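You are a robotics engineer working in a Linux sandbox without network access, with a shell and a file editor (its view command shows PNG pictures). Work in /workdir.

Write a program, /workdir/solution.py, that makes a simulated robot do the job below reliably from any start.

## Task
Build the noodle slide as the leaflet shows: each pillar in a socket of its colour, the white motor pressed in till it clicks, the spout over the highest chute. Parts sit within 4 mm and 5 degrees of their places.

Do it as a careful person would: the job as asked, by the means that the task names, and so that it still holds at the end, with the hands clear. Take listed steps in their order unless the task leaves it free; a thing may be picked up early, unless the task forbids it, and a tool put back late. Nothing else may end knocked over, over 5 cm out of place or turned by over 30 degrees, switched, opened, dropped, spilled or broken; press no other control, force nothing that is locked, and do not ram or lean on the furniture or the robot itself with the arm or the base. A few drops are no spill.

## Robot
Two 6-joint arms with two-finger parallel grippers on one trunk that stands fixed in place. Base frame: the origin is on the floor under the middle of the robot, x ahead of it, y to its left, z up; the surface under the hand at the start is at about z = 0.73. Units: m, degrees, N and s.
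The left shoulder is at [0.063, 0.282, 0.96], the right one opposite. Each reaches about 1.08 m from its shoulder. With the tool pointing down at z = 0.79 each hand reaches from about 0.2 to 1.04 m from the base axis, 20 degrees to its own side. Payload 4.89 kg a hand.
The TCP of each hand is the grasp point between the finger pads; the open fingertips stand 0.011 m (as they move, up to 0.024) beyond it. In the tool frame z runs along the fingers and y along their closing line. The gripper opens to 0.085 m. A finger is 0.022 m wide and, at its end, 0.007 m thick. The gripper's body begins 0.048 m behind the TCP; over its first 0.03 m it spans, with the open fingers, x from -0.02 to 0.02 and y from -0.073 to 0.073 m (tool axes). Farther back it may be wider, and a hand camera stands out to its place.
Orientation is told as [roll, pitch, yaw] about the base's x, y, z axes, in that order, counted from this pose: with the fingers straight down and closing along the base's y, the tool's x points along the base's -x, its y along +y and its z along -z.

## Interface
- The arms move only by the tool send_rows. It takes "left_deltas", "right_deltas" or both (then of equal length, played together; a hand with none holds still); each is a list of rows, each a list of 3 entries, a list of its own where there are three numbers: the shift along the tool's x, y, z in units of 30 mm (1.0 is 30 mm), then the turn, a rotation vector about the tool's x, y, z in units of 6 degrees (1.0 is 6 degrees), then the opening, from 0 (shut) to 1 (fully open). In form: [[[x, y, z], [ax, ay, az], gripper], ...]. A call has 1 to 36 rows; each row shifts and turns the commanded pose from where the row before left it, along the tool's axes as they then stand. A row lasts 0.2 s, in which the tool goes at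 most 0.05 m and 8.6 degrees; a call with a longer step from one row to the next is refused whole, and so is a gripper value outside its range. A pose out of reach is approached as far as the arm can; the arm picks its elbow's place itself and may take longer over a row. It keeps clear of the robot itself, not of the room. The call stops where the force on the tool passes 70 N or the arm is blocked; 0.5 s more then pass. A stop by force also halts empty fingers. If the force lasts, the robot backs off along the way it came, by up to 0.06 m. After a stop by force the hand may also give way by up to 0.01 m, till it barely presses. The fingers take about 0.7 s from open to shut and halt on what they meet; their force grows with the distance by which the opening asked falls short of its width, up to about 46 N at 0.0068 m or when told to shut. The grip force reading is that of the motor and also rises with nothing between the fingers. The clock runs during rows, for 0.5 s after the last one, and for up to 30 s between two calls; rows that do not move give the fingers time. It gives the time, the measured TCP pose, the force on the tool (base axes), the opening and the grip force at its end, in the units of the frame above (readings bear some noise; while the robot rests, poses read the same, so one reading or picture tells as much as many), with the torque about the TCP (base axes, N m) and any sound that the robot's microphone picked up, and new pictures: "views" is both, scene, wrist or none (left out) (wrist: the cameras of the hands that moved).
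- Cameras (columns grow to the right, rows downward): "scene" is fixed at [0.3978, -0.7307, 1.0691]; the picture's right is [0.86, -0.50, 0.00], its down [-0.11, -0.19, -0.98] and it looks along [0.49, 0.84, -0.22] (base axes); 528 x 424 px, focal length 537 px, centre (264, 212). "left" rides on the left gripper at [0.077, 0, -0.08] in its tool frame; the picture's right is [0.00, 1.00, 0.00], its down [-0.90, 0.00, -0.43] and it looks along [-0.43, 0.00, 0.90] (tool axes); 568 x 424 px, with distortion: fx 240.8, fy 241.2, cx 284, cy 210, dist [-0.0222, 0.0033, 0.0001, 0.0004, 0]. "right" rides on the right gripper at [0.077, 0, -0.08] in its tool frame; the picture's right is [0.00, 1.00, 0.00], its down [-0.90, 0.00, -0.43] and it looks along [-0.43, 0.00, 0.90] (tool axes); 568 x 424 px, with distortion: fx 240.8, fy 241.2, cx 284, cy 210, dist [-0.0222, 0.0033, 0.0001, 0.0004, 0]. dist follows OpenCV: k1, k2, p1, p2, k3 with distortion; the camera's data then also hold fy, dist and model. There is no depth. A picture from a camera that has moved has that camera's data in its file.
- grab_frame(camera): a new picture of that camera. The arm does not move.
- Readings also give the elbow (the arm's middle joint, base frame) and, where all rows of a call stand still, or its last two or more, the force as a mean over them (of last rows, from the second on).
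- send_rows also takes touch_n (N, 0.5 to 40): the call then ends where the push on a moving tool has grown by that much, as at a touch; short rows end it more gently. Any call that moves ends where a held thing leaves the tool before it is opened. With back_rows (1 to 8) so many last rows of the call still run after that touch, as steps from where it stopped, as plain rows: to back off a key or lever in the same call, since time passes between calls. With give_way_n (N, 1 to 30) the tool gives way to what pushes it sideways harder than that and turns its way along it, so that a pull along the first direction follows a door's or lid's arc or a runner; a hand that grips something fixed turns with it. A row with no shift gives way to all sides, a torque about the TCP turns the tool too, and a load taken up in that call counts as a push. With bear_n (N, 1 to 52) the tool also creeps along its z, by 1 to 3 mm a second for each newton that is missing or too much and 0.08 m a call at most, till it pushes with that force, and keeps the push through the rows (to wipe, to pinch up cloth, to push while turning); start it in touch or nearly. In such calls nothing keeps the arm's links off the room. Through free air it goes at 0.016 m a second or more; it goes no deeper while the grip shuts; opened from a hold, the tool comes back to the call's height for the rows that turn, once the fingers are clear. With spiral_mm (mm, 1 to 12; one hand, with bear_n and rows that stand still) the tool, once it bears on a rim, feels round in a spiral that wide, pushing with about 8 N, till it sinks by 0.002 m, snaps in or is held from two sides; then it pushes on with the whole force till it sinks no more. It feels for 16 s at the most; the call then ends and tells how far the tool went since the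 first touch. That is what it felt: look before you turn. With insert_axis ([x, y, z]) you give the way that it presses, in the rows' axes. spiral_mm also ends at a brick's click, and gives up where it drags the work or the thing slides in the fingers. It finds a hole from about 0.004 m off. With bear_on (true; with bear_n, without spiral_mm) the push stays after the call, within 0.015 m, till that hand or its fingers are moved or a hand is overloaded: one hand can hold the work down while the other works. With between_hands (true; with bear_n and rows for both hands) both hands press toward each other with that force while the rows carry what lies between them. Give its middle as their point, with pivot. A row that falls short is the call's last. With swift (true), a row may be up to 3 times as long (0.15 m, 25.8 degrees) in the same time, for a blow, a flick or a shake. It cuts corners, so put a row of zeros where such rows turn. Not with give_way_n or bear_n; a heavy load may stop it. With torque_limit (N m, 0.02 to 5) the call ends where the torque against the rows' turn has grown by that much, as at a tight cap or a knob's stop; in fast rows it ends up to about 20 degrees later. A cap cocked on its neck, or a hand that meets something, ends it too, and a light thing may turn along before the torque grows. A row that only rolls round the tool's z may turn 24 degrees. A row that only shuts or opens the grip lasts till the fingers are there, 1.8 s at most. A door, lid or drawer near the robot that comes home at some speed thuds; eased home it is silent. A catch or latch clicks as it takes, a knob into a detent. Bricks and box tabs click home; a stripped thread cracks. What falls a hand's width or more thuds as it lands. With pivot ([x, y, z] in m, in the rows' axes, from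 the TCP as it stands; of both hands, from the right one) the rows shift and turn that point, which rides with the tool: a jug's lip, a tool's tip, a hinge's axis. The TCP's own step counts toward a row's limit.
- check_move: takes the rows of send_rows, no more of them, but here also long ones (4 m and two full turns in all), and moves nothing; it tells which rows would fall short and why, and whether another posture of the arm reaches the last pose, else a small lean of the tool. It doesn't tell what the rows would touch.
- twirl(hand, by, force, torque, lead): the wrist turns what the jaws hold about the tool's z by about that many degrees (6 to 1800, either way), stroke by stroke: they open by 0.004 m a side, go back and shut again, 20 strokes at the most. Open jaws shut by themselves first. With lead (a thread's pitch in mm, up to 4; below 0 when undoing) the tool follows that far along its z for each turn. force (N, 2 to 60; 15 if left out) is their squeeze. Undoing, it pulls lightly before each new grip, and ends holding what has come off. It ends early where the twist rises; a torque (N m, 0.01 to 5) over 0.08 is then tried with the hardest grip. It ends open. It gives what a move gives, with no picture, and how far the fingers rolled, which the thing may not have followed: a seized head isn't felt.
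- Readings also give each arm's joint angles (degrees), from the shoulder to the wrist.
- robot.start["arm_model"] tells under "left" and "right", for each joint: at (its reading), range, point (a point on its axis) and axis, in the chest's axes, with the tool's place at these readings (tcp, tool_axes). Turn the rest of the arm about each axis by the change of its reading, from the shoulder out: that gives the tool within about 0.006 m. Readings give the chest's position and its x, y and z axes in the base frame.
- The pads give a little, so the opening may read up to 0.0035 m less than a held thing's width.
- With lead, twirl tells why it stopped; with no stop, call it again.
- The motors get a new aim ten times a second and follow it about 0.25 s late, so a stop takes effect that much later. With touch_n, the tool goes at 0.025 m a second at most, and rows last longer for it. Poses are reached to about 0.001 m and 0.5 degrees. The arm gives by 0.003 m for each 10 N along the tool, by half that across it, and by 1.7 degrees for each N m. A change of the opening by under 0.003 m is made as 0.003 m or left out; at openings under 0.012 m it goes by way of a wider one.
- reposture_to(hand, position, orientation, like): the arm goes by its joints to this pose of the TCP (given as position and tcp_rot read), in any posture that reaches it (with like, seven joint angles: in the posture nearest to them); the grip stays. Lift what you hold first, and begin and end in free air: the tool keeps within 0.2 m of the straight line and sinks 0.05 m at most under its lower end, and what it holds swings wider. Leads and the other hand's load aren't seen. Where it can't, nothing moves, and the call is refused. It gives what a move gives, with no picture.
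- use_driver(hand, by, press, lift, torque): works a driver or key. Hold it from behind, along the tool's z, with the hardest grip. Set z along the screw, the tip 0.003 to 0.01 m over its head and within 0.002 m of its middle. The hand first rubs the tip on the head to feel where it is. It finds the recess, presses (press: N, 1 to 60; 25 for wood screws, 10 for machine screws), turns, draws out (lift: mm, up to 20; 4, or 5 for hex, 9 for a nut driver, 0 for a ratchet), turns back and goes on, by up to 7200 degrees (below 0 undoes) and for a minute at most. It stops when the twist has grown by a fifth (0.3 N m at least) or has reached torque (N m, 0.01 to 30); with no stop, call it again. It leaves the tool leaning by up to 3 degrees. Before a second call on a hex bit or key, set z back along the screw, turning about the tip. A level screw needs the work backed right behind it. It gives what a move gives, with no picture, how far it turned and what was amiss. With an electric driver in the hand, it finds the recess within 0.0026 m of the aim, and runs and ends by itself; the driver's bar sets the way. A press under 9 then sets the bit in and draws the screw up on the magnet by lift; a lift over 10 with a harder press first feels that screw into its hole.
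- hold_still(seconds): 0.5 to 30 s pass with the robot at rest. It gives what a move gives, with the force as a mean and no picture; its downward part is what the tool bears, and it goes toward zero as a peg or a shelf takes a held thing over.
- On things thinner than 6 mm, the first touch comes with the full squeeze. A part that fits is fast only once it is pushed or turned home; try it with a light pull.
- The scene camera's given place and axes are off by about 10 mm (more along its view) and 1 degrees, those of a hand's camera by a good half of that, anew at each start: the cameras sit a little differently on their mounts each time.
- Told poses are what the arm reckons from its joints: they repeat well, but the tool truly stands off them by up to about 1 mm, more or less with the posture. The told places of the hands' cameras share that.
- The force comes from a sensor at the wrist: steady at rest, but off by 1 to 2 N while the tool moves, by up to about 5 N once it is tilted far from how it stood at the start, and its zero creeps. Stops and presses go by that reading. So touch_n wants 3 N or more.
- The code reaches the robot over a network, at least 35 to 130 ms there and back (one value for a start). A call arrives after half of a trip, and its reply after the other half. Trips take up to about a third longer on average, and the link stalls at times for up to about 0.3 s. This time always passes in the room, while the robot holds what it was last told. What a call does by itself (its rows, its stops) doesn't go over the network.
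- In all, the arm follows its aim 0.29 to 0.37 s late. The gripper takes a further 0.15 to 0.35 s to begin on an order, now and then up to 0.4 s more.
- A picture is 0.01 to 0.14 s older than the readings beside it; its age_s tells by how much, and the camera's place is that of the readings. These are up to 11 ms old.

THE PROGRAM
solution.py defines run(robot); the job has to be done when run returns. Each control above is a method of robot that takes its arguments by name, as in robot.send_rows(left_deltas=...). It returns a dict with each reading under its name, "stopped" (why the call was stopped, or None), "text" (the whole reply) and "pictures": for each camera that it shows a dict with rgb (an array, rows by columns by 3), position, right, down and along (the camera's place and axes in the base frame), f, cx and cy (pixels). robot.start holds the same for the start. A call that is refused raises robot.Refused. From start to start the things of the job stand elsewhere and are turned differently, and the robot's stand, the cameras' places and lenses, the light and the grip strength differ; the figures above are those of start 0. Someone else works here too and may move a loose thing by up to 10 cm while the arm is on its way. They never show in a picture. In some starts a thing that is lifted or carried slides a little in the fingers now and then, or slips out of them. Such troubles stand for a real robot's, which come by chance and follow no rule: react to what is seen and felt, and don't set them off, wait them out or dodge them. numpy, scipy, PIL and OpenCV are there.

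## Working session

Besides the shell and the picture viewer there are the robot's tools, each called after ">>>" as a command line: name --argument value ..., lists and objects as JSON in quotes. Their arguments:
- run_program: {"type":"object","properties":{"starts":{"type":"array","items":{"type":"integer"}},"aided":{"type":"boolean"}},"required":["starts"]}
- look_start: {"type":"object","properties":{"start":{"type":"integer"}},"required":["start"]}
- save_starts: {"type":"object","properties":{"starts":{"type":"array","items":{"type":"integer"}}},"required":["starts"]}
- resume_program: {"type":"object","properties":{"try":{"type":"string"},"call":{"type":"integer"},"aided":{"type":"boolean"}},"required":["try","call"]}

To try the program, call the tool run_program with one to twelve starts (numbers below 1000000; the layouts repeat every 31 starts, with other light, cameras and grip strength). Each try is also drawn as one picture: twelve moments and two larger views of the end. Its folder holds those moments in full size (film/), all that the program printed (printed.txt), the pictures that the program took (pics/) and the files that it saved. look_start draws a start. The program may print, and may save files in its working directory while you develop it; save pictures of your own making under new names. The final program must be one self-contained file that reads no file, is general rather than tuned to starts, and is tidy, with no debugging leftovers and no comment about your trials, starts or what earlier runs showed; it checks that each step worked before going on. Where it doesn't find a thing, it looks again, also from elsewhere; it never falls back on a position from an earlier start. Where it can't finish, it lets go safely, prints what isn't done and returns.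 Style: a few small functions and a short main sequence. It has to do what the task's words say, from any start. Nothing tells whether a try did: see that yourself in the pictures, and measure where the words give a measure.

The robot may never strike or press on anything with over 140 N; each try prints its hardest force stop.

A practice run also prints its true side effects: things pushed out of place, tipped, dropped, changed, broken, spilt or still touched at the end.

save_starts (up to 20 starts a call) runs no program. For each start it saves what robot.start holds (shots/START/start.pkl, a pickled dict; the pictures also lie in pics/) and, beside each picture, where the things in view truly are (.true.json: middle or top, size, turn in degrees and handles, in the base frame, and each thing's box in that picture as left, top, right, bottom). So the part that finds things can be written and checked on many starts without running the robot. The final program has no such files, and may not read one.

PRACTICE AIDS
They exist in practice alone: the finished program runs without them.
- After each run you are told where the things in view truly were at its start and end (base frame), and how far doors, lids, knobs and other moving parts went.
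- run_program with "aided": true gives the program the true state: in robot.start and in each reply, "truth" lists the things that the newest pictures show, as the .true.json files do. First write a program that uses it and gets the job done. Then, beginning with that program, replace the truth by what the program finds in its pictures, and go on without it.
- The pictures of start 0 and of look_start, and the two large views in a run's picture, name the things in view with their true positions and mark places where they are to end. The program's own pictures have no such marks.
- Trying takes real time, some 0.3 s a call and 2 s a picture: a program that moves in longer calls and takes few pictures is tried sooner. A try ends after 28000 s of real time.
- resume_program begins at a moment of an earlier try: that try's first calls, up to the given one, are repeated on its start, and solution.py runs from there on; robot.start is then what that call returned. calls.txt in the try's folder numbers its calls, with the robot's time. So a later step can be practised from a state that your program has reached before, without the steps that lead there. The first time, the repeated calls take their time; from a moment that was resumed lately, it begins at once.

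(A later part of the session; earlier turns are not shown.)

View /workdir/v/end0.png

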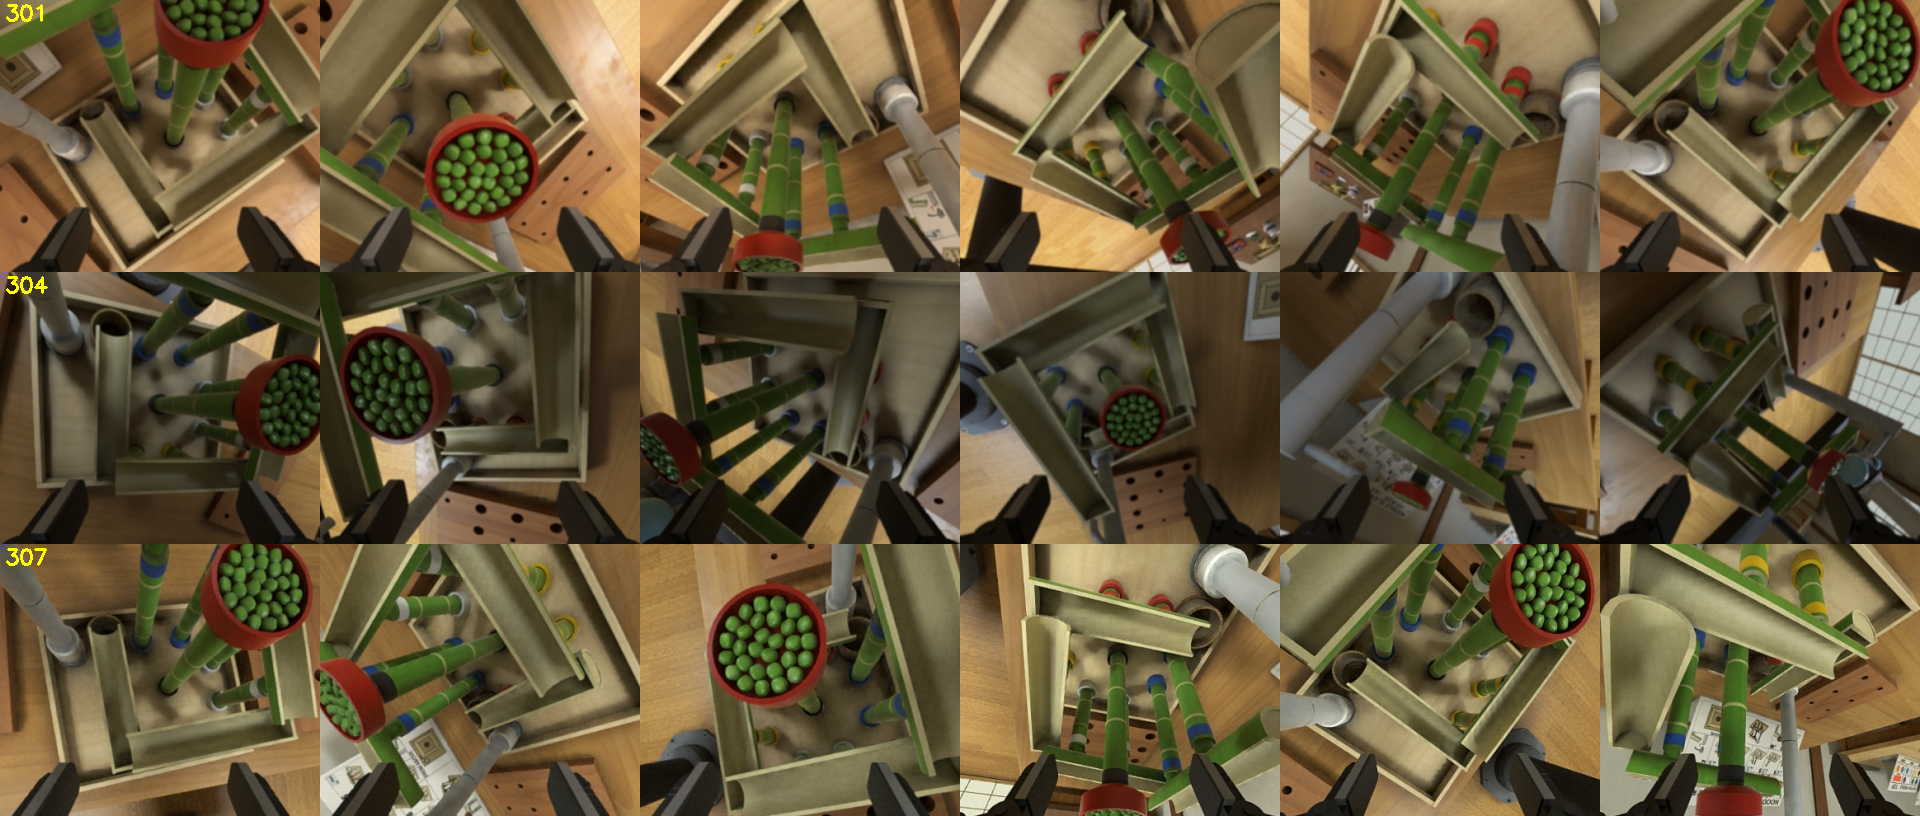

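View /workdir/v/end1.png

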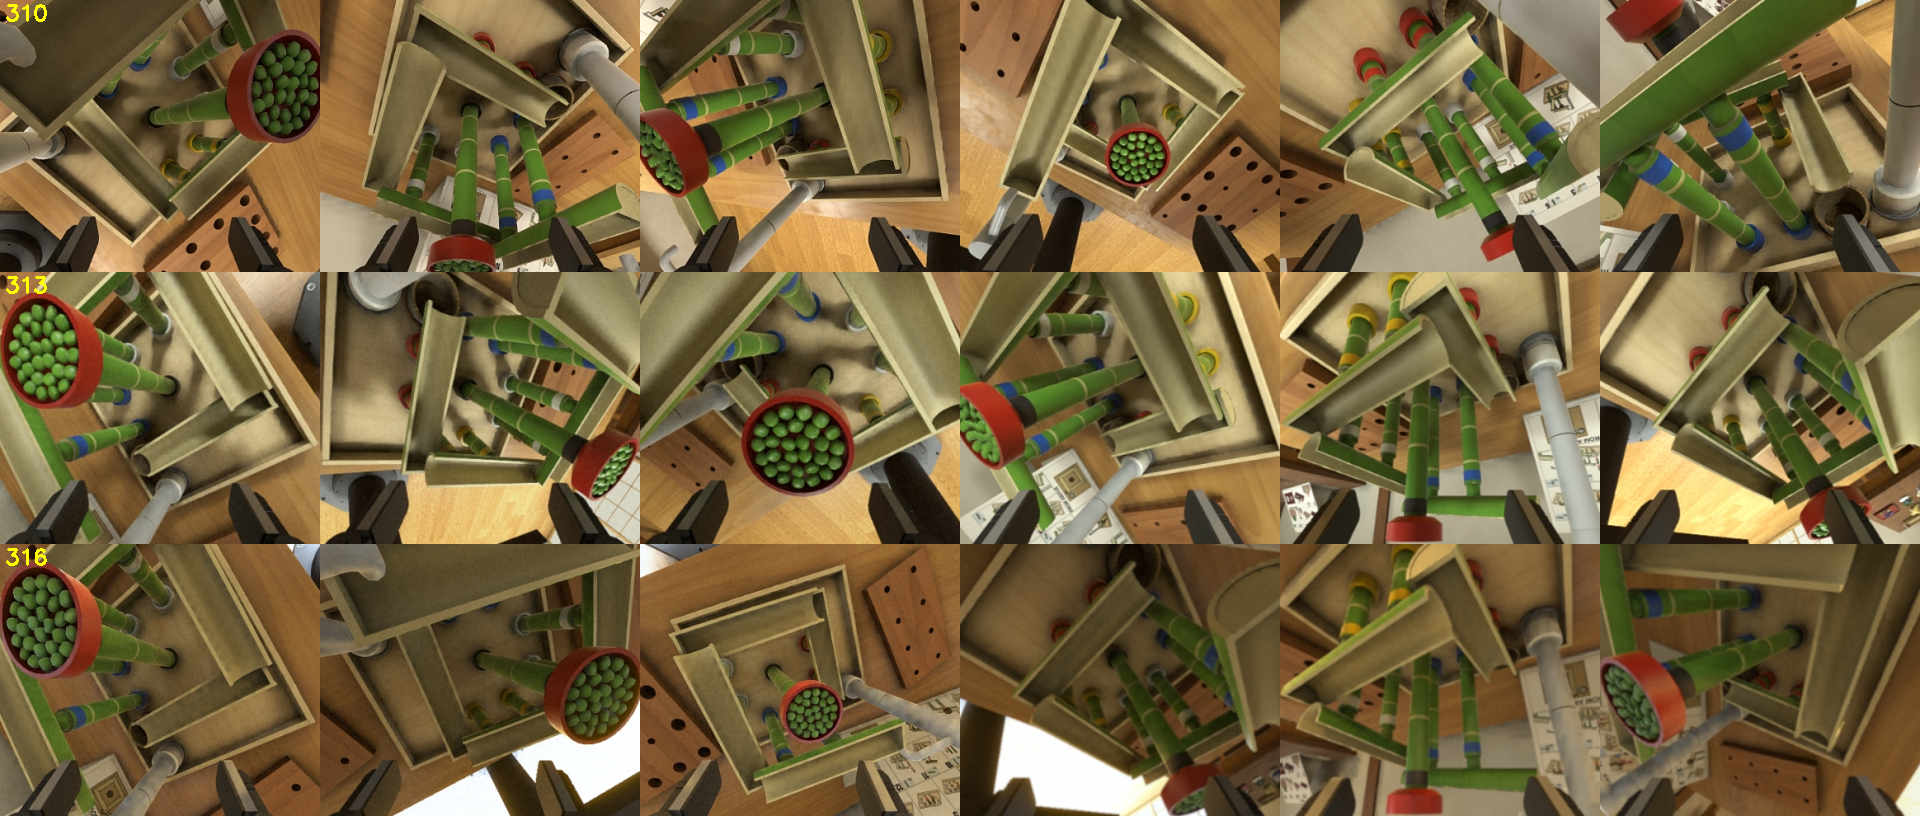

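View /workdir/v/end2.png

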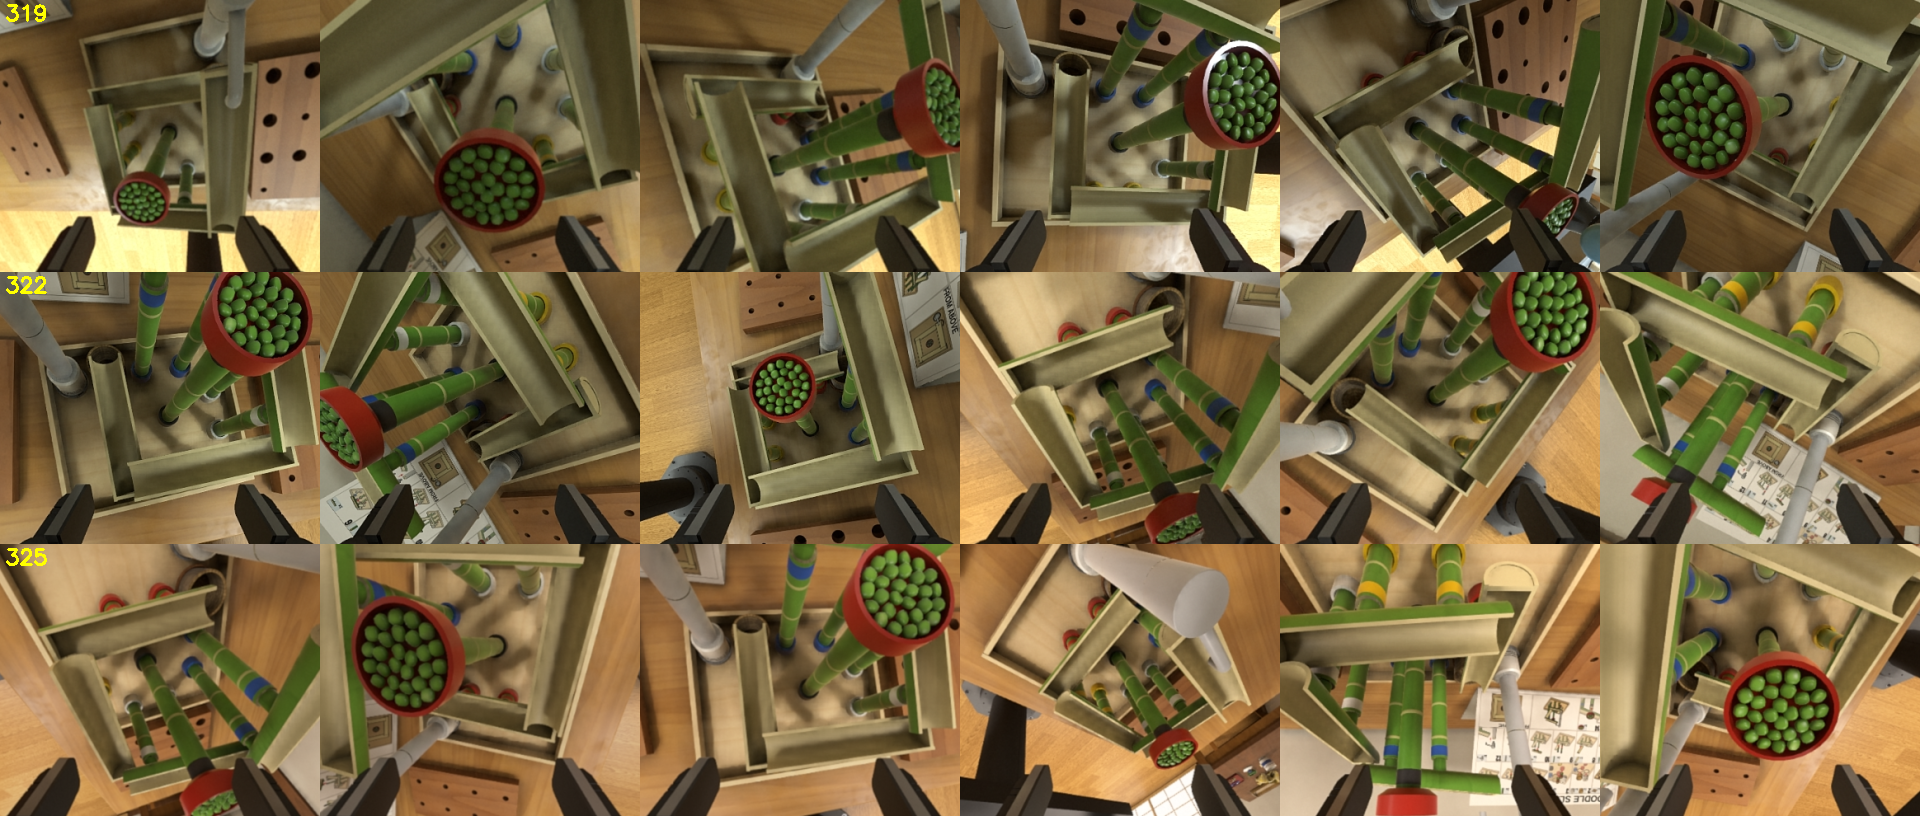

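```bash
cd /workdir && sed -n 269,362p solution.py; sed -n 508,730p solution.py; sed -n 805,830p solution.py
```

```text
class Thing:
    """A rigid thing made of solids. It moves with its carrier.

    While it is not found its pose is None, and its ghost holds the solids that stood where it was last seen.
    rests are the ways in which it may stand on the table or in a rack, falls those in which it may be tilted after a fall;
    leeway is how far from those it may be turned about the vertical, doubt how freely a fit may move it there."""

    def __init__(self, name, shape, rests=(np.eye(4),), falls=(), round_=False, leeway=180, doubt=RESTING_DOUBT):
        self.name, self.shape, self.round, self.doubt = name, shape, round_, doubt
        self.carrier = self.local = self.last_seen = None
        self.merit, self.ghost = 0.0, []
        lines = [line for solid in shape if solid.role in ("body", "paint") for line in creases(solid)]
        self.points, self.tangents = (np.vstack(column) for column in zip(*lines))
        self.middle = (self.points.min(0) + self.points.max(0)) / 2
        self.size = length(self.points - self.middle).max()
        self.swatches = swatches(shape, self.middle, self.size)
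        self.rests, self.leeway = rests, leeway
        self.falls = [shifted(fall, -carried(fall, self.points)[:, 2].min() * UP) for fall in falls]

    @property
    def pose(self):
        if self.carrier is None:
            return self.local
        return None if self.carrier.pose is None else self.carrier.pose @ self.local

    @pose.setter
    def pose(self, pose):
        if pose is None:
            self.carrier = None
        self.local = pose if self.carrier is None else np.linalg.inv(self.carrier.pose) @ pose

    def moved(self, pose):
        self.pose = pose
        return self

    def ride(self, carrier):
        pose, self.carrier = self.pose, carrier
        self.pose = pose

    @property
    def centre(self):
        return carried(self.pose, self.middle)[0]

    @property
    def solids(self):
        return [] if self.pose is None else posed(self.pose, self.shape)

    def outline(self, eye):
        """Points and tangents of its creases and of the contours that its rods show to the eye."""
        lines = [(self.points, self.tangents)]
        for solid in self.shape:
            local = (eye - solid.pose[:3, 3]) @ solid.pose[:3, :3]
            if solid.role in ("body", "pipe") and 1.2 * solid.radius < length(local[:2]):
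                for bearing in np.arctan2(local[1], local[0]) + np.array([-1, 1]) * np.arccos(solid.radius / length(local[:2])):
                    x, y = solid.radius * np.cos(bearing), solid.radius * np.sin(bearing)
                    if x >= solid.low[0]:
                        lines.append(stroke(solid.pose, (x, y, solid.low[2]), (x, y, solid.high[2])))
        return (np.vstack(column) for column in zip(*lines))


class Part(Thing):
    """A thing to be built in: how deep it goes into its seat and how to grip it.

    foot is the radius of the hole that it fits, parks are the ways in which it may be set down on the table."""

    def __init__(self, name, shape, depth, grips, foot=None, parks=(np.eye(4),), **ways):
        super().__init__(name, shape, **ways)
        self.depth, self.foot, self.parks = depth * MM, foot, parks
        self.seat, self.doubted = None, 0
        self.hull = np.vstack([skin(solid) for solid in shape if solid.role != "paint"])
        self.grips = self.fitting(np.array(grips, GRIP))

    def fitting(self, grips):
        """The grips that the open hand can take and leave without touching the part."""
        for width, (slack, back) in itertools.product(set(grips["width"]), ((0.006, 0), (0.018, 0), (0.018, 0.015), (0.018, 0.03))):
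            hull = hand_hull(width + slack) - (0, 0, back, 0)
            grips = grips[(grips["width"] != width) | (clearance(carried(grips["pose"], hull[:, :3]), hull[:, 3], self.shape, 0.005) > 0.001)]
        return grips

    def odd_grips(self, dice, count=6000):
        """Grips strewn round the usual ones, in which both pads still bear on the part."""
        grips = dice.choice(self.grips, count)
        tips = frame(np.outer(fingertip(grips["width"]) / MM - 8, UP))
        jitter = frame(dice.normal(0, (4, 0, 4), (count, 3)), dice.normal(0, (0, 20, 0), (count, 3)))
        grips["pose"] = grips["pose"] @ tips @ jitter @ np.linalg.inv(tips)
        if self.round:
            grips["pose"] = frame(dice.normal(0, 10 * UP, (count, 3)), dice.uniform(0, 360 * UP, (count, 3))) @ grips["pose"]
        grips["fee"] += 3
        for side in (-0.5, 0.5):
            pads = PAD + np.c_[np.zeros(len(grips)), side * grips["width"], fingertip(grips["width"])][:, None]
            grips = grips[distance(carried(grips["pose"], pads), self.shape, 0.002).min(1) < 0.0005]
        return grips


    return Part("chute", shape, 15, grips, parks=[frame((0, 0, 15))], rests=[frame((0, 0, CHUTE_RACK_TOP))],
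                falls=tumbles(range(60, 121, 10), range(0, 360, 24), frame(turn=(0, 90, 0))))


def make_spout():
    shape = [rod(14, 0, 36, "white"), rod(6, -21, 0, "white"), rod(4.5, 14, 55, "white", frame((0, 0, 25), (0, 90, 0)), "pipe"),
             rod(4.5, -2.4, 2.4, "white", frame((59.9, 0, 22.9), (0, 135, 0)), "pipe"),
             rod(4.5, 10, 18, "white", frame((62, 0, 0)), "pipe"), disc(4.5, 10, "any", frame((62, 0, 0)))]
    grips = grips_about(frame((0, 0, 22)), 28, (0, 15, 30, 45), (10, 16), (0, 180))
    grips += grips_about(frame((0, 0, 22)), 28, (0, 15, 30, 45), (10, 16), (-155, -25, 25, 155), 1.2)
    for tilt, height, inset in ((40, -3, -3.5), (50, 1.5, 0), (60, 4.2, 1.5), (75, 6.3, 6), (90, 7, 9), (90, 7, 4), (110, 6, 6), (130, 6, 5)):
        grips += grips_about(frame((0, 0, height)), 28, [tilt], [inset], (-98, -82, 82, 98))
        grips += grips_about(frame((0, 0, height)), 28, [tilt], [inset], (-112, -68, 68, 112), 2)
    for side in (-1, 1):
        grips += grips_about(frame((2, 0, 7), (90 * side, 0, 0)), 58, (0, 15, 30), [7], (0, 180), 8)
    for roll in (-120, -90, -60, 60, 90, 120):
        grips += grips_about(frame((42, 0, 25), (roll, 0, 0)), 9, (0, 15, 30), [4], (0, 180), 12)
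    sides = [lying(14, 90, 82), lying(14, 90, -82)]
    return Part("spout", shape, 22, grips, foot=6, parks=sides, rests=[frame((0, 0, RACK_TOP))] + sides,
                falls=tumbles(range(30, 151, 20), range(0, 360, 30)))


def make_dish():
    shape = [rod(27.8, 5.5, 21.7, "red"), rod(19.8, 0.1, 5.5, "red", role="filler"), disc(19.9, 0, "any"), disc(25.3, 21.7, "green"),
             rod(5.5, -12.8, 0, "any"), rod(3, -15, -12.8, "any", role="filler")]
    rests = [lying(15, 41), frame((0, 0, 15)), frame((0, 0, RACK_TOP))]
    grips = grips_about(frame((0, 0, 14)), 56, TILTS, (6, 12, 18))
    return Part("dish", shape, 15, grips, foot=6, parks=rests[:1], rests=rests, falls=tumbles(range(0, 181, 20)), round_=True)


def make_kit():
    """The things by kind, in the order in which they are easiest to tell apart."""
    pillars = {colour: [make_pillar(colour) for _ in SOCKETS[colour]] for colour in ("black", "blue", "white", "yellow")}
    return {"tub": [make_tub()], "leaflet": [make_leaflet()], **pillars, "dish": [make_dish()],
            "red": [make_pillar("red"), make_pillar("red")], "chute": [make_chute() for _ in FLOW],
            "riser": [make_riser(), make_riser()], "motor": [make_motor()], "basket": [make_basket()], "spout": [make_spout()]}


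# ---------------------------------------------------------------- pictures and fitting shapes to them

TONE_AXES = np.float32([[1, -1, 0], [0, 1, -1], [1 / 3, 1 / 3, 1 / 3]]).T
COLOURS = {  # mean and spread of log(red / green), log(green / blue) and log brightness, less those of the table
    "wood": ((0.02, 0.04, -0.2), (0.11, 0.18, 0.7)),
    "cream": ((-0.16, -0.07, 0.2), (0.06, 0.14, 0.5)), "white": ((-0.19, -0.33, 0.2), (0.08, 0.13, 0.5)),
    "green": ((-0.42, 0.55, -0.5), (0.17, 0.35, 0.7)), "red": ((0.75, 0, -0.6), (0.25, 0.35, 0.7)),
    "blue": ((-0.55, -0.9, -0.35), (0.2, 0.27, 0.7)), "yellow": ((0, 1.1, -0.3), (0.13, 0.45, 0.7)),
    "black": ((-0.14, -0.25, -1.1), (0.12, 0.2, 0.45)), "white in daylight": ((-0.25, -0.62, 0.2), (0.08, 0.15, 0.5))}
TABLE_SPOTS = np.mgrid[0.6:1.05:0.015, -0.45:0.55:0.015, TABLE_Z:TABLE_Z + 0.01].reshape(3, -1).T
SURVEY_VIEWS = 9
GRAIN = 0.04


class View:
    """A picture of a hand camera, freed of distortion, with the hand's own fingers masked."""

    def __init__(self, picture, hand):
        self.hand, self.tool = hand, hand.pose
        self.focal = np.array([picture["f"], picture["fy"]])
        self.centre = np.array([picture["cx"], picture["cy"]]) - 0.5
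        self.lens = np.vstack([np.c_[np.diag(self.focal), self.centre], UP])
        self.rgb = cv2.GaussianBlur(cv2.undistort(picture["rgb"], self.lens, np.array(picture["dist"])), (0, 0), 0.5)
        self.open = self.unhidden(hand_hull(hand.width))
        self.colours, self.grain = self.classify(), self.directions()

    def unhidden(self, hull):
        """Marks the pixels that look past the hand."""
        height, width = self.rgb.shape[:2]
        pixels = np.mgrid[1.5:width:4, 1.5:height:4].T
        rays = unit(np.dstack([(pixels - self.centre) / self.focal, np.ones(pixels.shape[:2])]))
        hull = hull[hull[:, 0] < 0.04]
        centres = carried(np.linalg.inv(self.hand.mount), hull[:, :3])
        hidden = (rays @ centres.T > np.sqrt(length(centres) ** 2 - (hull[:, 3] + 0.0015) ** 2)).any(-1)
        return np.pad(cv2.resize(np.uint8(~hidden), (width, height))[4:-4, 4:-4], 4)

    def classify(self):
        """For each colour of the kit, how likely each pixel shows it, judged against the wood of the table."""
        tones = np.log(self.rgb + np.float32(6)) @ TONE_AXES
        table = self.sample(self.open, self.project(TABLE_SPOTS)[0]) > 0
        self.hand.tints.append(self.sample(tones, self.project(TABLE_SPOTS[table])[0]))
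        tones[..., :2] -= np.median(np.vstack(self.hand.tints[:SURVEY_VIEWS]), 0)[:2]
        light = np.where(self.open, tones[..., 2], np.median(tones[self.open > 0, 2]))
        light = cv2.medianBlur((40 * light[::4, ::4]).astype(np.uint8), 41)
        tones[..., 2] -= cv2.resize(light, self.open.shape[::-1]) / np.float32(40)
        odds = {name: np.exp(-0.5 * (((tones - np.float32(mean)) / np.float32(spread)) ** 2) @ np.ones(3, np.float32))
                for name, (mean, spread) in COLOURS.items()}
        total = sum(odds.values()) + 0.02
        shares = {name: value / total for name, value in odds.items()}
        smooth = cv2.GaussianBlur(tones[..., 2], (0, 0), 0.8)
        shares["rim"] = cv2.blur(np.minimum(cv2.morphologyEx(smooth, cv2.MORPH_GRADIENT, np.ones((3, 3))) / 0.3, 1) ** 2, (3, 3))
        shares["white"] += shares.pop("white in daylight")
        shares["paper"] = shares["white"] + shares["cream"]
        shares["brown"] = (shares["wood"] + shares["black"]) * np.clip(-tones[..., 2] / 0.5, 0, 1)
        return {name: (255 * share).astype(np.uint8) for name, share in shares.items()}

    def directions(self):
        """Cosine and sine of twice the direction across each pixel's edge, scaled down where that is faint."""
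        tones = cv2.GaussianBlur(np.log(self.rgb + np.float32(10)) @ TONE_AXES, (0, 0), 0.7)
        dx, dy = (cv2.Sobel(tones, -1, *order, scale=1 / 8) for order in ((1, 0), (0, 1)))
        xx, yy, xy = ((a * b) @ np.ones(3, np.float32) for a, b in ((dx, dx), (dy, dy), (dx, dy)))
        return (np.dstack([xx - yy, 2 * xy]) * (127 * self.open / (xx + yy + GRAIN ** 2))[..., None]).astype(np.int8)

    @property
    def camera(self):
        return self.tool @ self.hand.mount

    def project(self, points):
        camera = self.camera
        local = (points - camera[:3, 3]) @ camera[:3, :3]
        depth = np.maximum(local[..., 2], 1e-3)
        return local[..., :2] / depth[..., None] * self.focal + self.centre, depth

    @staticmethod
    def sample(image, pixels):
        column, row = (np.clip(pixels[..., i] + 0.5, 0, image.shape[1 - i] - 1).astype(int) for i in (0, 1))
        return image[row, column]

    def edges(self, thing, solids, anywhere=False):
        """Points and tangents, in the thing's frame, of its unhidden edges: those in the picture, or anywhere."""
        eye = self.camera[:3, 3]
        points, tangents = thing.outline(carried(np.linalg.inv(thing.pose), eye)[0])
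        rays = carried(thing.pose, points) - eye
        inside = (self.sample(self.open, self.project(rays + eye)[0]) > 0) | anywhere
        points, tangents, rays = points[inside], tangents[inside], rays[inside]
        aside = 0.0004 * unit(np.cross(rays, tangents @ thing.pose[:3, :3].T))
        free = np.maximum(*(cast(eye, unit(rays + step), solids)[0] for step in (aside, -aside))) > length(rays) - 0.0012
        return points[free], tangents[free]

    def alignment(self, pose, points, tangents, shifts):
        """For each shift of a pose, the sum of how well the picture's grain runs along the edges that it carries."""
        placed = carried(pose, points)
        along = self.project(carried(pose, points + MM * tangents))[0] - self.project(placed)[0]
        doubled = 2 * np.arctan2(along[:, 1], along[:, 0])
        grain = self.sample(self.grain, self.project(placed + shifts[:, None])[0])
        return -(grain[..., 0] @ np.cos(doubled) + grain[..., 1] @ np.sin(doubled)) / 127

    def contrast(self, pixels, normals, reach):
        """Steps along the normals, and the change of colour at each."""
        steps = np.arange(-reach - 1, reach + 1.1, 0.5)
        across = pixels[:, None] + steps[:, None] * normals[:, None]
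        spots = (across + np.array([-1.0, 0.0, 1.0])[:, None, None, None] * (normals[:, None, ::-1] * (1, -1))).astype(np.float32)
        profile = sum(cv2.remap(self.rgb, spot, None, cv2.INTER_LINEAR, borderMode=cv2.BORDER_REPLICATE) / 3 for spot in spots) + 10
        change = (profile[:, 2:] - profile[:, :-2]) / profile.mean(1, keepdims=True)
        return steps[1:-1], length(change - 0.5 * change.mean(2, keepdims=True))

    def match(self, points, tangents, reach):
        """For edge points: how far the picture's edge lies off (px), how sure that is, and px per m of shift."""
        pixels = self.project(points)[0]
        normals = unit(self.project(points + 1e-4 * tangents)[0] - pixels)[:, ::-1] * (1, -1)
        pull = np.stack([((self.project(points + 1e-5 * axis)[0] - pixels) * normals).sum(1) for axis in np.eye(3)], 1) / 1e-5
        steps, change = self.contrast(pixels, normals, reach)
        peaks = (change[:, 1:-1] >= change[:, 2:]) & (change[:, 1:-1] > change[:, :-2])
        likely = common_shift(normals, change, reach) if reach > 3 else 0
        worth = peaks * np.sqrt(change[:, 1:-1]) * np.exp(-1.4 * ((steps[1:-1] - likely) / min(reach, 3)) ** 2)
        best = worth.argmax(1) + 1
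        before, at, after = (change[np.arange(len(best)), best + k] for k in (-1, 0, 1))
        off = steps[best] + np.clip(0.25 * (before - after) / np.minimum(before - 2 * at + after, -1e-9), -0.5, 0.5)
        return off, peaks.any(1) * np.clip((at - 0.02) / 0.06, 0, 1), pull


def common_shift(normals, change, reach):
    """The shift in the picture that suits all edge points best, told along their normals."""
    shifts = np.mgrid[-reach:reach + 1, -reach:reach + 1].reshape(2, -1).T
    shifts = shifts[length(shifts) <= reach]
    along = normals @ shifts.T
    votes = np.take_along_axis(np.minimum(change, 0.2), np.rint(2 * (along + reach + 0.5)).astype(int), 1).sum(0)
    return along[:, [np.argmax(votes * np.exp(-0.15 * (length(shifts) / reach) ** 2))]]


def levers(pose, points, pull):
    """How edges move in the picture per mm of shift and per degree of turn about the axes of a pose."""
    points, pull = (points - pose[:3, 3]) @ pose[:3, :3], pull @ pose[:3, :3]
    return np.c_[pull * MM, np.radians(np.cross(points, pull))]


def robust_step(slopes, misses, trust, doubt, moved, scale):
    """The change of parameters that best explains the misses, given their doubt and how far they have moved."""
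    step, prior = np.zeros(len(doubt)), (EDGE_NOISE / doubt) ** 2
    for _ in range(6):
        weighted = slopes.T * trust / (1 + ((misses - slopes @ step) / scale) ** 2)
        step = np.linalg.solve(weighted @ slopes + np.diag(prior), weighted @ misses - prior * moved)
    return step


EDGE_NOISE = 1.0
MOUNT_DOUBT = (6, 6, 6, 0.8, 0.8, 0.8)


def fit(thing, views, others, doubt, reaches=(5, 3, 2, 2), pivot=np.eye(4), hand=None):
    """Moves a thing about a pivot in it, and a hand's camera if given, till its edges match the pictures.

    Returns the share of its edges that the pictures bear out."""
    doubt = np.array(tuple(doubt) + (MOUNT_DOUBT if hand else ()), float) + 1e-3
    moved = np.zeros(len(doubt))
    for index, reach in enumerate(reaches):
        if index % 2 == 0:
            sights = [(view, *view.edges(thing, others + thing.solids)) for view in views]
        terms = []
        for view, points, tangents in sights:
            if len(points):
                points = carried(thing.pose, points)
                off, trust, pull = view.match(points, tangents @ thing.pose[:3, :3].T, reach)
                slopes = np.c_[levers(thing.pose @ pivot, points, pull), -levers(view.camera, points, pull)]
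                terms.append((slopes[:, :len(doubt)], off, trust))
        if not terms:
            return 0.0
        slopes, off, trust = (np.concatenate(column) for column in zip(*terms))
        step = robust_step(slopes, off, trust, doubt, moved, 0.25 * min(reach, 6))
        moved += step
        thing.pose = thing.pose @ pivot @ frame(step[:3], step[3:6]) @ np.linalg.inv(pivot)
        if hand:
            hand.mount = hand.mount @ frame(step[6:9], step[9:])
    return (trust * np.exp(-((off - slopes @ step) / 0.9) ** 2)).sum() / (len(off) + 10)


# ---------------------------------------------------------------- finding things

CELL, MAP_CORNER, MAP_SHAPE, MAP_RIM = 0.004, np.array([0.35, -0.75]), (225, 400), 70
FOUND = 0.18
LEVELS, FALLEN_DOUBT, FALLEN_HANDICAP = (0, 12, 26, 42), (8,) * 6, 0.08


def solids_of(things, *but):
    return [solid for thing in things if thing not in but for solid in thing.solids]
def merit(thing, views, others):
    """How well the edges and colours in the pictures bear out the thing's pose; 0 to 1."""
    edges = [view.edges(thing, others + thing.solids) for view in views]
    aligned = sum(view.alignment(thing.pose, *lines, np.zeros((1, 3)))[0] for view, lines in zip(views, edges))
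    return max(aligned, 0) / sum([len(points) + 15 for points, _ in edges], 1e-9) * (agreement(thing, views, others) or 0.3) ** 0.25


def in_sight(thing, views, others):
    """Whether the pictures show enough of the thing's place to judge by."""
    edges = sum(len(view.edges(thing, others + thing.solids)[0]) for view in views)
    return edges > 50 and agreement(thing, views, others) is not None


def settle(thing, views, others, doubt, reaches=(6, 4, 2, 2)):
    """Fits the thing about its middle, in the base's axes. Returns the merit of that."""
    pivot = np.eye(4)
    pivot[:3, :3], pivot[:3, 3] = thing.pose[:3, :3].T, thing.middle
    fit(thing, views, others, doubt, reaches, pivot)
    return merit(thing, views, others)


def belied(thing, views, others, doubt, least):
    """Fits the thing to the pictures if they show its place, and tells whether they speak against it."""
    return in_sight(thing, views, others) and settle(thing, views, others, doubt, (8, 4, 2, 2)) < least and in_sight(thing, views, others)
```

```bash
cd /workdir && sed -n 1073,1115p solution.py; sed -n 1176,1215p solution.py; sed -n 1387,1414p solution.py; sed -n 1523,1546p solution.py; sed -n 1665,1831p solution.py; cat runs/032_start301/pics/*.json 2>/dev/null | head -c 600; ls shots | head -3
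```

```text
class Hand:
    """An arm with its gripper and camera. Its pose is that of the tool."""

    def __init__(self, robot, side):
        self.robot, self.side, self.arm = robot, side, Arm(side, robot.start)
        self.home = frame((450, 600 if side == "left" else -600, 1150)) @ TOOL_DOWN
        self.mount, self.tuned, self.tints = CAMERA_MOUNT, False, []
        self.opening, self.clicked, self.fumbles = FULL_OPENING, False, 0
        self.held = self.span = self.slack = None
        self.read(robot.start)

    def read(self, reply):
        self.pose = np.eye(4)
        self.pose[:3, :3] = Rotation.from_euler("xyz", reply[self.side + "_tcp_rot"], degrees=True).as_matrix() @ TOOL_DOWN[:3, :3]
        self.pose[:3, 3] = reply[self.side + "_position"]
        self.width, self.force = reply[self.side + "_width"], np.array(reply[self.side + "_contact_force"])
        self.clicked |= bool(re.search("heard.*(snap|click)", reply["text"]))

    def picture(self):
        return View(self.robot.grab_frame(camera=self.side)["pictures"][self.side], self)

    def send(self, poses, **options):
        """Leads the tool through the poses, one in each row. Returns why it was stopped, or None."""
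        poses = np.array([self.pose, *poses])
        shifts = np.einsum("ni,nij->nj", np.diff(poses[:, :3, 3], axis=0), poses[:-1, :3, :3]) / 0.03
        turns = turn_between(poses[:-1], poses[1:]) / 6
        rows = [[shift, turn, self.opening / FULL_OPENING] for shift, turn in zip(shifts.round(5).tolist(), turns.round(5).tolist())]
        for first in range(0, len(rows), 36):
            try:
                reply = self.robot.send_rows(**{self.side + "_deltas": rows[first:first + 36]}, **options)
            except self.robot.Refused as refusal:
                raise Trouble(f"a move was refused: {refusal}") from refusal
            self.read(reply)
            if reply["stopped"]:
                return reply["stopped"]
        return None

    def follow(self, poses):
        stopped = self.send(poses)
        if stopped or length(self.pose[:3, 3] - poses[-1][:3, 3]) > 0.008:
            raise Trouble(f"the {self.side} hand did not arrive: {stopped or 'out of reach'}")

    def line(self, goal, step):
class Site:
    """The hands and the things, and ways to get about and look at them."""

    def __init__(self, robot):
        self.hands = [Hand(robot, side) for side in ("right", "left")]
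        self.kit, self.dice = make_kit(), np.random.default_rng(0)
        self.tub = self.kit["tub"][0]
        self.racks = [make_rack("pillar rack", (-254, -115, 0), (26, 115, RACK_TOP), RACK_HOLES, -164),
                      make_rack("chute rack", (-130, -75, 0), (130, 75, CHUTE_RACK_TOP), CHUTE_HOLES, 130)]
        self.things = [thing for group in self.kit.values() for thing in group] + self.racks
        self.area, self.lost, self.unsure = None, [], []

    def solids(self, *but):
        return [TABLE] + solids_of(self.things, *but)

    def loose(self):
        return [thing for thing in self.things if isinstance(thing, Part) and thing.pose is not None and thing.carrier is None]

    def obstacles(self, hand, *but):
        other = self.hands[hand is self.hands[0]]
        ghosts = [solid for thing in self.things if thing.pose is None for solid in thing.ghost]
        return self.solids(hand.held, *but) + ghosts + [rod(130, -30, 500, "any", shifted(np.eye(4), other.home[:3, 3]))]

    def clicked(self):
        return any(hand.clicked for hand in self.hands)

    def headroom(self):
        """A block that stands for everything whose place is not known."""
        tops = [carried(rest, thing.points)[:, 2].max() for thing in self.things if thing.pose is None or thing in self.unsure
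                for rest in ([thing.local] if thing.carrier is self.tub else thing.rests)]
        return TABLE._replace(high=TABLE.high + max(tops + [0.055]) * UP)

    def free_spots(self, part, turn):
        """Places of the table and of the racks where the part has room when it rests turned in this way."""
        outline = carried(turn, part.hull[::3, :3]) - carried(turn, part.middle) * (1, 1, 0)
        found = []
        for rack in [None] + [rack for rack in self.racks if rack.pose is not None]:
            board, = posed(rack.pose, [rack.bare]) if rack else [self.area]
            across = 0.8 * outline @ board.pose[:3, :3]
            low, high = board.low - across.min(0), board.high - across.max(0)
class Seat:
    """A place for a part: a point (mm) of one or two things, or of the table, and a way to be turned there."""

    def __init__(self, bases, point, turn=np.eye(4), guide=None, final=False):
        self.bases, self.point, self.turn, self.guide, self.final = bases, np.array(point) * MM, turn, guide, final

    @property
    def pose(self):
        if any(thing.pose is None for thing in self.bases):
            raise Trouble("what it goes on is not found")
        pose = self.turn.copy() if self.guide is None else self.guide.pose @ self.turn
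        pose[:3, 3] = np.mean([carried(base.pose, self.point)[0] for base in self.bases] or [self.point], 0)
        return pose

    def goal(self, part):
        """The seated pose that is nearest to the part's own."""
        pose = self.pose
        if part.round:
            x, y = part.pose[:3, 0] @ pose[:3, :2] + (part.pose[:3, 1] @ pose[:3, 1::-1]) * (1, -1)
            pose = pose @ frame(turn=np.degrees(np.arctan2(y, x)) * UP)
        return pose

    def miss(self, part):
        """How far the part is off this seat, in mm and in degrees."""
        goal = self.goal(part)
        return length(part.centre - carried(goal, part.middle)[0]) / MM, length(turn_between(goal, part.pose))


def leaflet_steps(site):
    """The parts and their seats, in the leaflet's order."""
    kit, tub = site.kit, site.tub
    (lower, upper), (post,) = kit["riser"], kit["black"]
    steps = [(kit["basket"][0], [tub], (*BASKET_RING, TUB_FLOOR), 0), (kit["motor"][0], [tub], (*MOTOR_RING, TUB_FLOOR), 0)]
    for (colour, flow), chute in zip(FLOW.items(), kit["chute"]):
        steps += [(pillar, [tub], (*place, TUB_FLOOR), 0) for pillar, place in zip(kit[colour], SOCKETS[colour])]
        steps.append((chute, kit[colour], (0, 0, PILLAR_LENGTH[colour]), flow))
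    steps += [(lower, kit["motor"], (0, 0, 50), 0), (upper, [lower], (0, 0, 100), 0), (kit["spout"][0], [upper], (0, 0, 100), 0),
              (post, [tub], (*SOCKETS["black"][0], TUB_FLOOR), 0), (kit["dish"][0], [post], (0, 0, PILLAR_LENGTH["black"]), 0)]
    return [(part, Seat(bases, point, frame(turn=turn * UP), tub, final=True)) for part, bases, point, turn in steps]


# ---------------------------------------------------------------- taking a part and putting it in

NEAR_DOUBT = (4, 4, 0.5, 0.5, 0.5, 3)
HELD_DOUBT, SLID_DOUBT = (2, 0.7, 2, 1, 2, 1), (6, 0.7, 6, 1, 6, 1)
SLIDES = np.mgrid[-21:21.1:0.75, :1, -21:21.1:0.75].reshape(3, -1).T * MM
BASE_DOUBT = (1.5, 1.5, 0, 0, 0, 0.4)
SEATED_DOUBT = (2, 2, 2, 1.5, 1.5, 1.5)
OVERSHOOT = 0.005
SURE_TUB, FAINT, STILL_THERE = 0.15, 0.22, 0.13


        check_hold(site, hand, side_views[0], trust=0)
        site.travel(hand, above)
    raise Trouble("it does not go in")


def check_seated(site, hand, part, seat):
    """Makes sure, from several sides if need be, that the part sits on its seat."""
    views = [hand.picture()]
    while True:
        part.pose = seat.goal(part)
        check_bases(site, seat, views)
        part.pose = seat.goal(part)
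        if not seat.bases and len(views) > 1:
            nudge(part, views, site.solids(part))
        seen = settle(part, views, site.solids(part), SEATED_DOUBT) > (SURE if len(views) < 3 else FAINT)
        if seen and max(seat.miss(part)) < 4:
            part.pose = seat.goal(part)
            return
        if len(views) == 3:
            if seen and not seat.final:
                return
            if not seen:
                site.lose(part)
            raise Trouble("it does not sit right")
        views.append(site.look_at([hand] + site.hands, part, 0.15, views))


def put(site, move):
    """Carries the held part to its target, seats it, lets go and checks it."""
    hand, part, seat = move.hand, move.part, move.target
    site.travel(hand, shifted(move.tool, (part.depth + LIFT) * UP))
    insert(site, hand, seat)
    hand.let_go()
    if not (part.name == "motor" and site.clicked()):
        check_seated(site, hand, part, seat)
    if seat.final:
        build_in(site, part, seat)


def build_in(site, part, seat):
    """Notes that a seated part belongs to the slide; the motor is pressed home first."""
    part.pose, part.seat = seat.goal(part), seat
    if part.name == "motor":
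        press_home(site, part)
    part.ride(site.tub)


def look_over(site, steps):
    """Looks at the slide from all round, and gives up as lost whatever has come off the pillars or the motor."""
    views, place = [], site.tub.centre + 0.1 * UP
    for hand in site.nearest_hands(place):
        site.look_round([hand], place, 0.25, views, 3)
    for part, seat in steps:
        if part.carrier is site.tub and site.tub not in seat.bases:
            others, pose = site.solids(part), part.pose
            gone = belied(part, facing(views, part, others, 3), others, SEATED_DOUBT, STILL_THERE)
            part.pose = pose
            if gone or any(base.pose is None for base in seat.bases):
                site.lose(part)


def held_as_planned(move):
    slip = move.part.local @ move.grip
    return length(slip[:3, 3]) < 0.003 and length(turn_between(np.eye(4), slip)) < 3


def account_for(site, part):
    """Notes what has left the fingers and looks for whatever is missing. Tells whether the part and the tub are there."""
    for hand in site.hands:
        if hand.held:
            with contextlib.suppress(Trouble):
                check_grip(site, hand)
    missing = [thing for thing in (site.tub, *site.lost, part) if thing.pose is None]
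    if missing:
        site.find(missing[0])
    return site.tub.pose is not None and part.pose is not None


def bring(site, part, seat):
    """Gets the part onto its seat, trying other grips and ways when something fails. Returns how often it did."""
    troubles = 0
    for moves in range(30):
        if troubles == 8 or not account_for(site, part):
            break
        try:
            if part.carrier is None and max(seat.miss(part)) < 3:
                build_in(site, part, seat)
                return troubles
            move = choose(site, part, seat)
            if not move.hand.held:
                take(site, move)
            if held_as_planned(move):
                put(site, move)
                if move.target is seat:
                    return troubles
        except Trouble as trouble:
            troubles += 1
            for hand in site.hands:
                hand.fumbles += 1
            print(f"{part.name}: {trouble}")
        part.grips["fee"] += site.dice.uniform(0, 0.5 * troubles + 0.1 * moves, len(part.grips))
    raise Trouble(f"the {part.name} could not be placed")


def press_home(site, motor):
    """Presses on the motor with shut fingers, harder each time, till it has clicked."""
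    if site.clicked():
        return
    leans = np.vstack([spins(12) @ frame(turn=(0, lean, 0)) for lean in (-40, -25, -12, 0, 12, 25, 40)])
    tools = shifted(backed(leans @ TOOL_DOWN, fingertip(0)), carried(motor.pose, 0.066 * UP)[0])
    costs = np.array([tool_costs(hand.arm, tools, 0, 0, -0.02, site.obstacles(hand, motor)) + 20 * (1 + tools[:, 2, 2])
                      + length(hand.arm.joints(tools) - hand.arm.joints(hand.pose)) for hand in site.hands])
    if np.isinf(costs.min()):
        raise Trouble("no hand can press on it")
    side, turn = np.unravel_index(costs.argmin(), costs.shape)
    hand, tool = site.hands[side], tools[turn]
    site.travel(hand, tool, 0.0)
    unloaded = hand.force
    on_top = 0.001 < hand.feel(shifted(tool, -(0.016 + OVERSHOOT) * UP), 10, 0.002) < 0.017
    for force in (30, 42, 52, 52):
        if on_top and not site.clicked():
            hand.bear_down(force, 12)
    hand.ease(unloaded)
    hand.move(tool)
    if not site.clicked():
        site.lose(motor)
        raise Trouble("it did not click")


def stand_down(site):
    """Sets down what a hand may still hold, and takes both hands clear of the table."""
    for hand in sorted(site.hands, key=lambda hand: hand.held is None):
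        try:
            if hand.held:
                with contextlib.suppress(Trouble):
                    site.travel(hand, shifted(parking(site, hand.held).tool, (hand.held.depth + LIFT) * UP))
                hand.feel(shifted(hand.pose, (TABLE_Z - hand.pose[2, 3]) * UP), 6, 0.004)
                hand.let_go()
            site.travel(hand, hand.home)
        except Trouble as trouble:
            print(f"The {hand.side} hand is not clear: {trouble}.")


def unbuilt(site, steps):
    return [(part, seat) for part, seat in steps if part.carrier is not site.tub]


def build(site, steps):
    """Takes the steps in their order. The slide is looked over after any trouble and at the end."""
    for _ in range(len(steps) + 6):
        if unbuilt(site, steps):
            troubles = bring(site, *unbuilt(site, steps)[0])
            if troubles or not unbuilt(site, steps):
                look_over(site, steps)
    if unbuilt(site, steps):
        raise Trouble("parts keep coming off")


def run(robot):
    site = Site(robot)
    steps = leaflet_steps(site)
    try:
        site.get_acquainted(robot.start)
        build(site, steps)
    except Trouble as trouble:
        print(f"Stopped, as {trouble}. Not built in: {', '.join(part.name for part, _ in unbuilt(site, steps))}.")
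    stand_down(site)
{"position": [0.4733, 0.3577, 1.1269], "right": [-0.0011, 1.0, -0.0012], "down": [0.9027, 0.0015, 0.4304], "along": [0.4304, -0.0006, -0.9027], "f": 240.8, "cx": 284.0, "cy": 210.0, "fy": 241.2, "dist": [-0.0222, 0.0033, 0.0001, 0.0004, 0], "model": "radial", "age_s": 0.047}{"position": [0.537, -0.1787, 1.1352], "right": [0.0002, 1.0, -0.001], "down": [0.9022, 0.0002, 0.4314], "along": [0.4314, -0.0009, -0.9022], "f": 240.8, "cx": 284.0, "cy": 210.0, "fy": 241.2, "dist": [-0.0222, 0.0033, 0.0001, 0.0004, 0], "model": "radial", "age_s": 0.046}{"position": [0.069, 0.9158, 1.2174], "right": [-0.70
1
10
```

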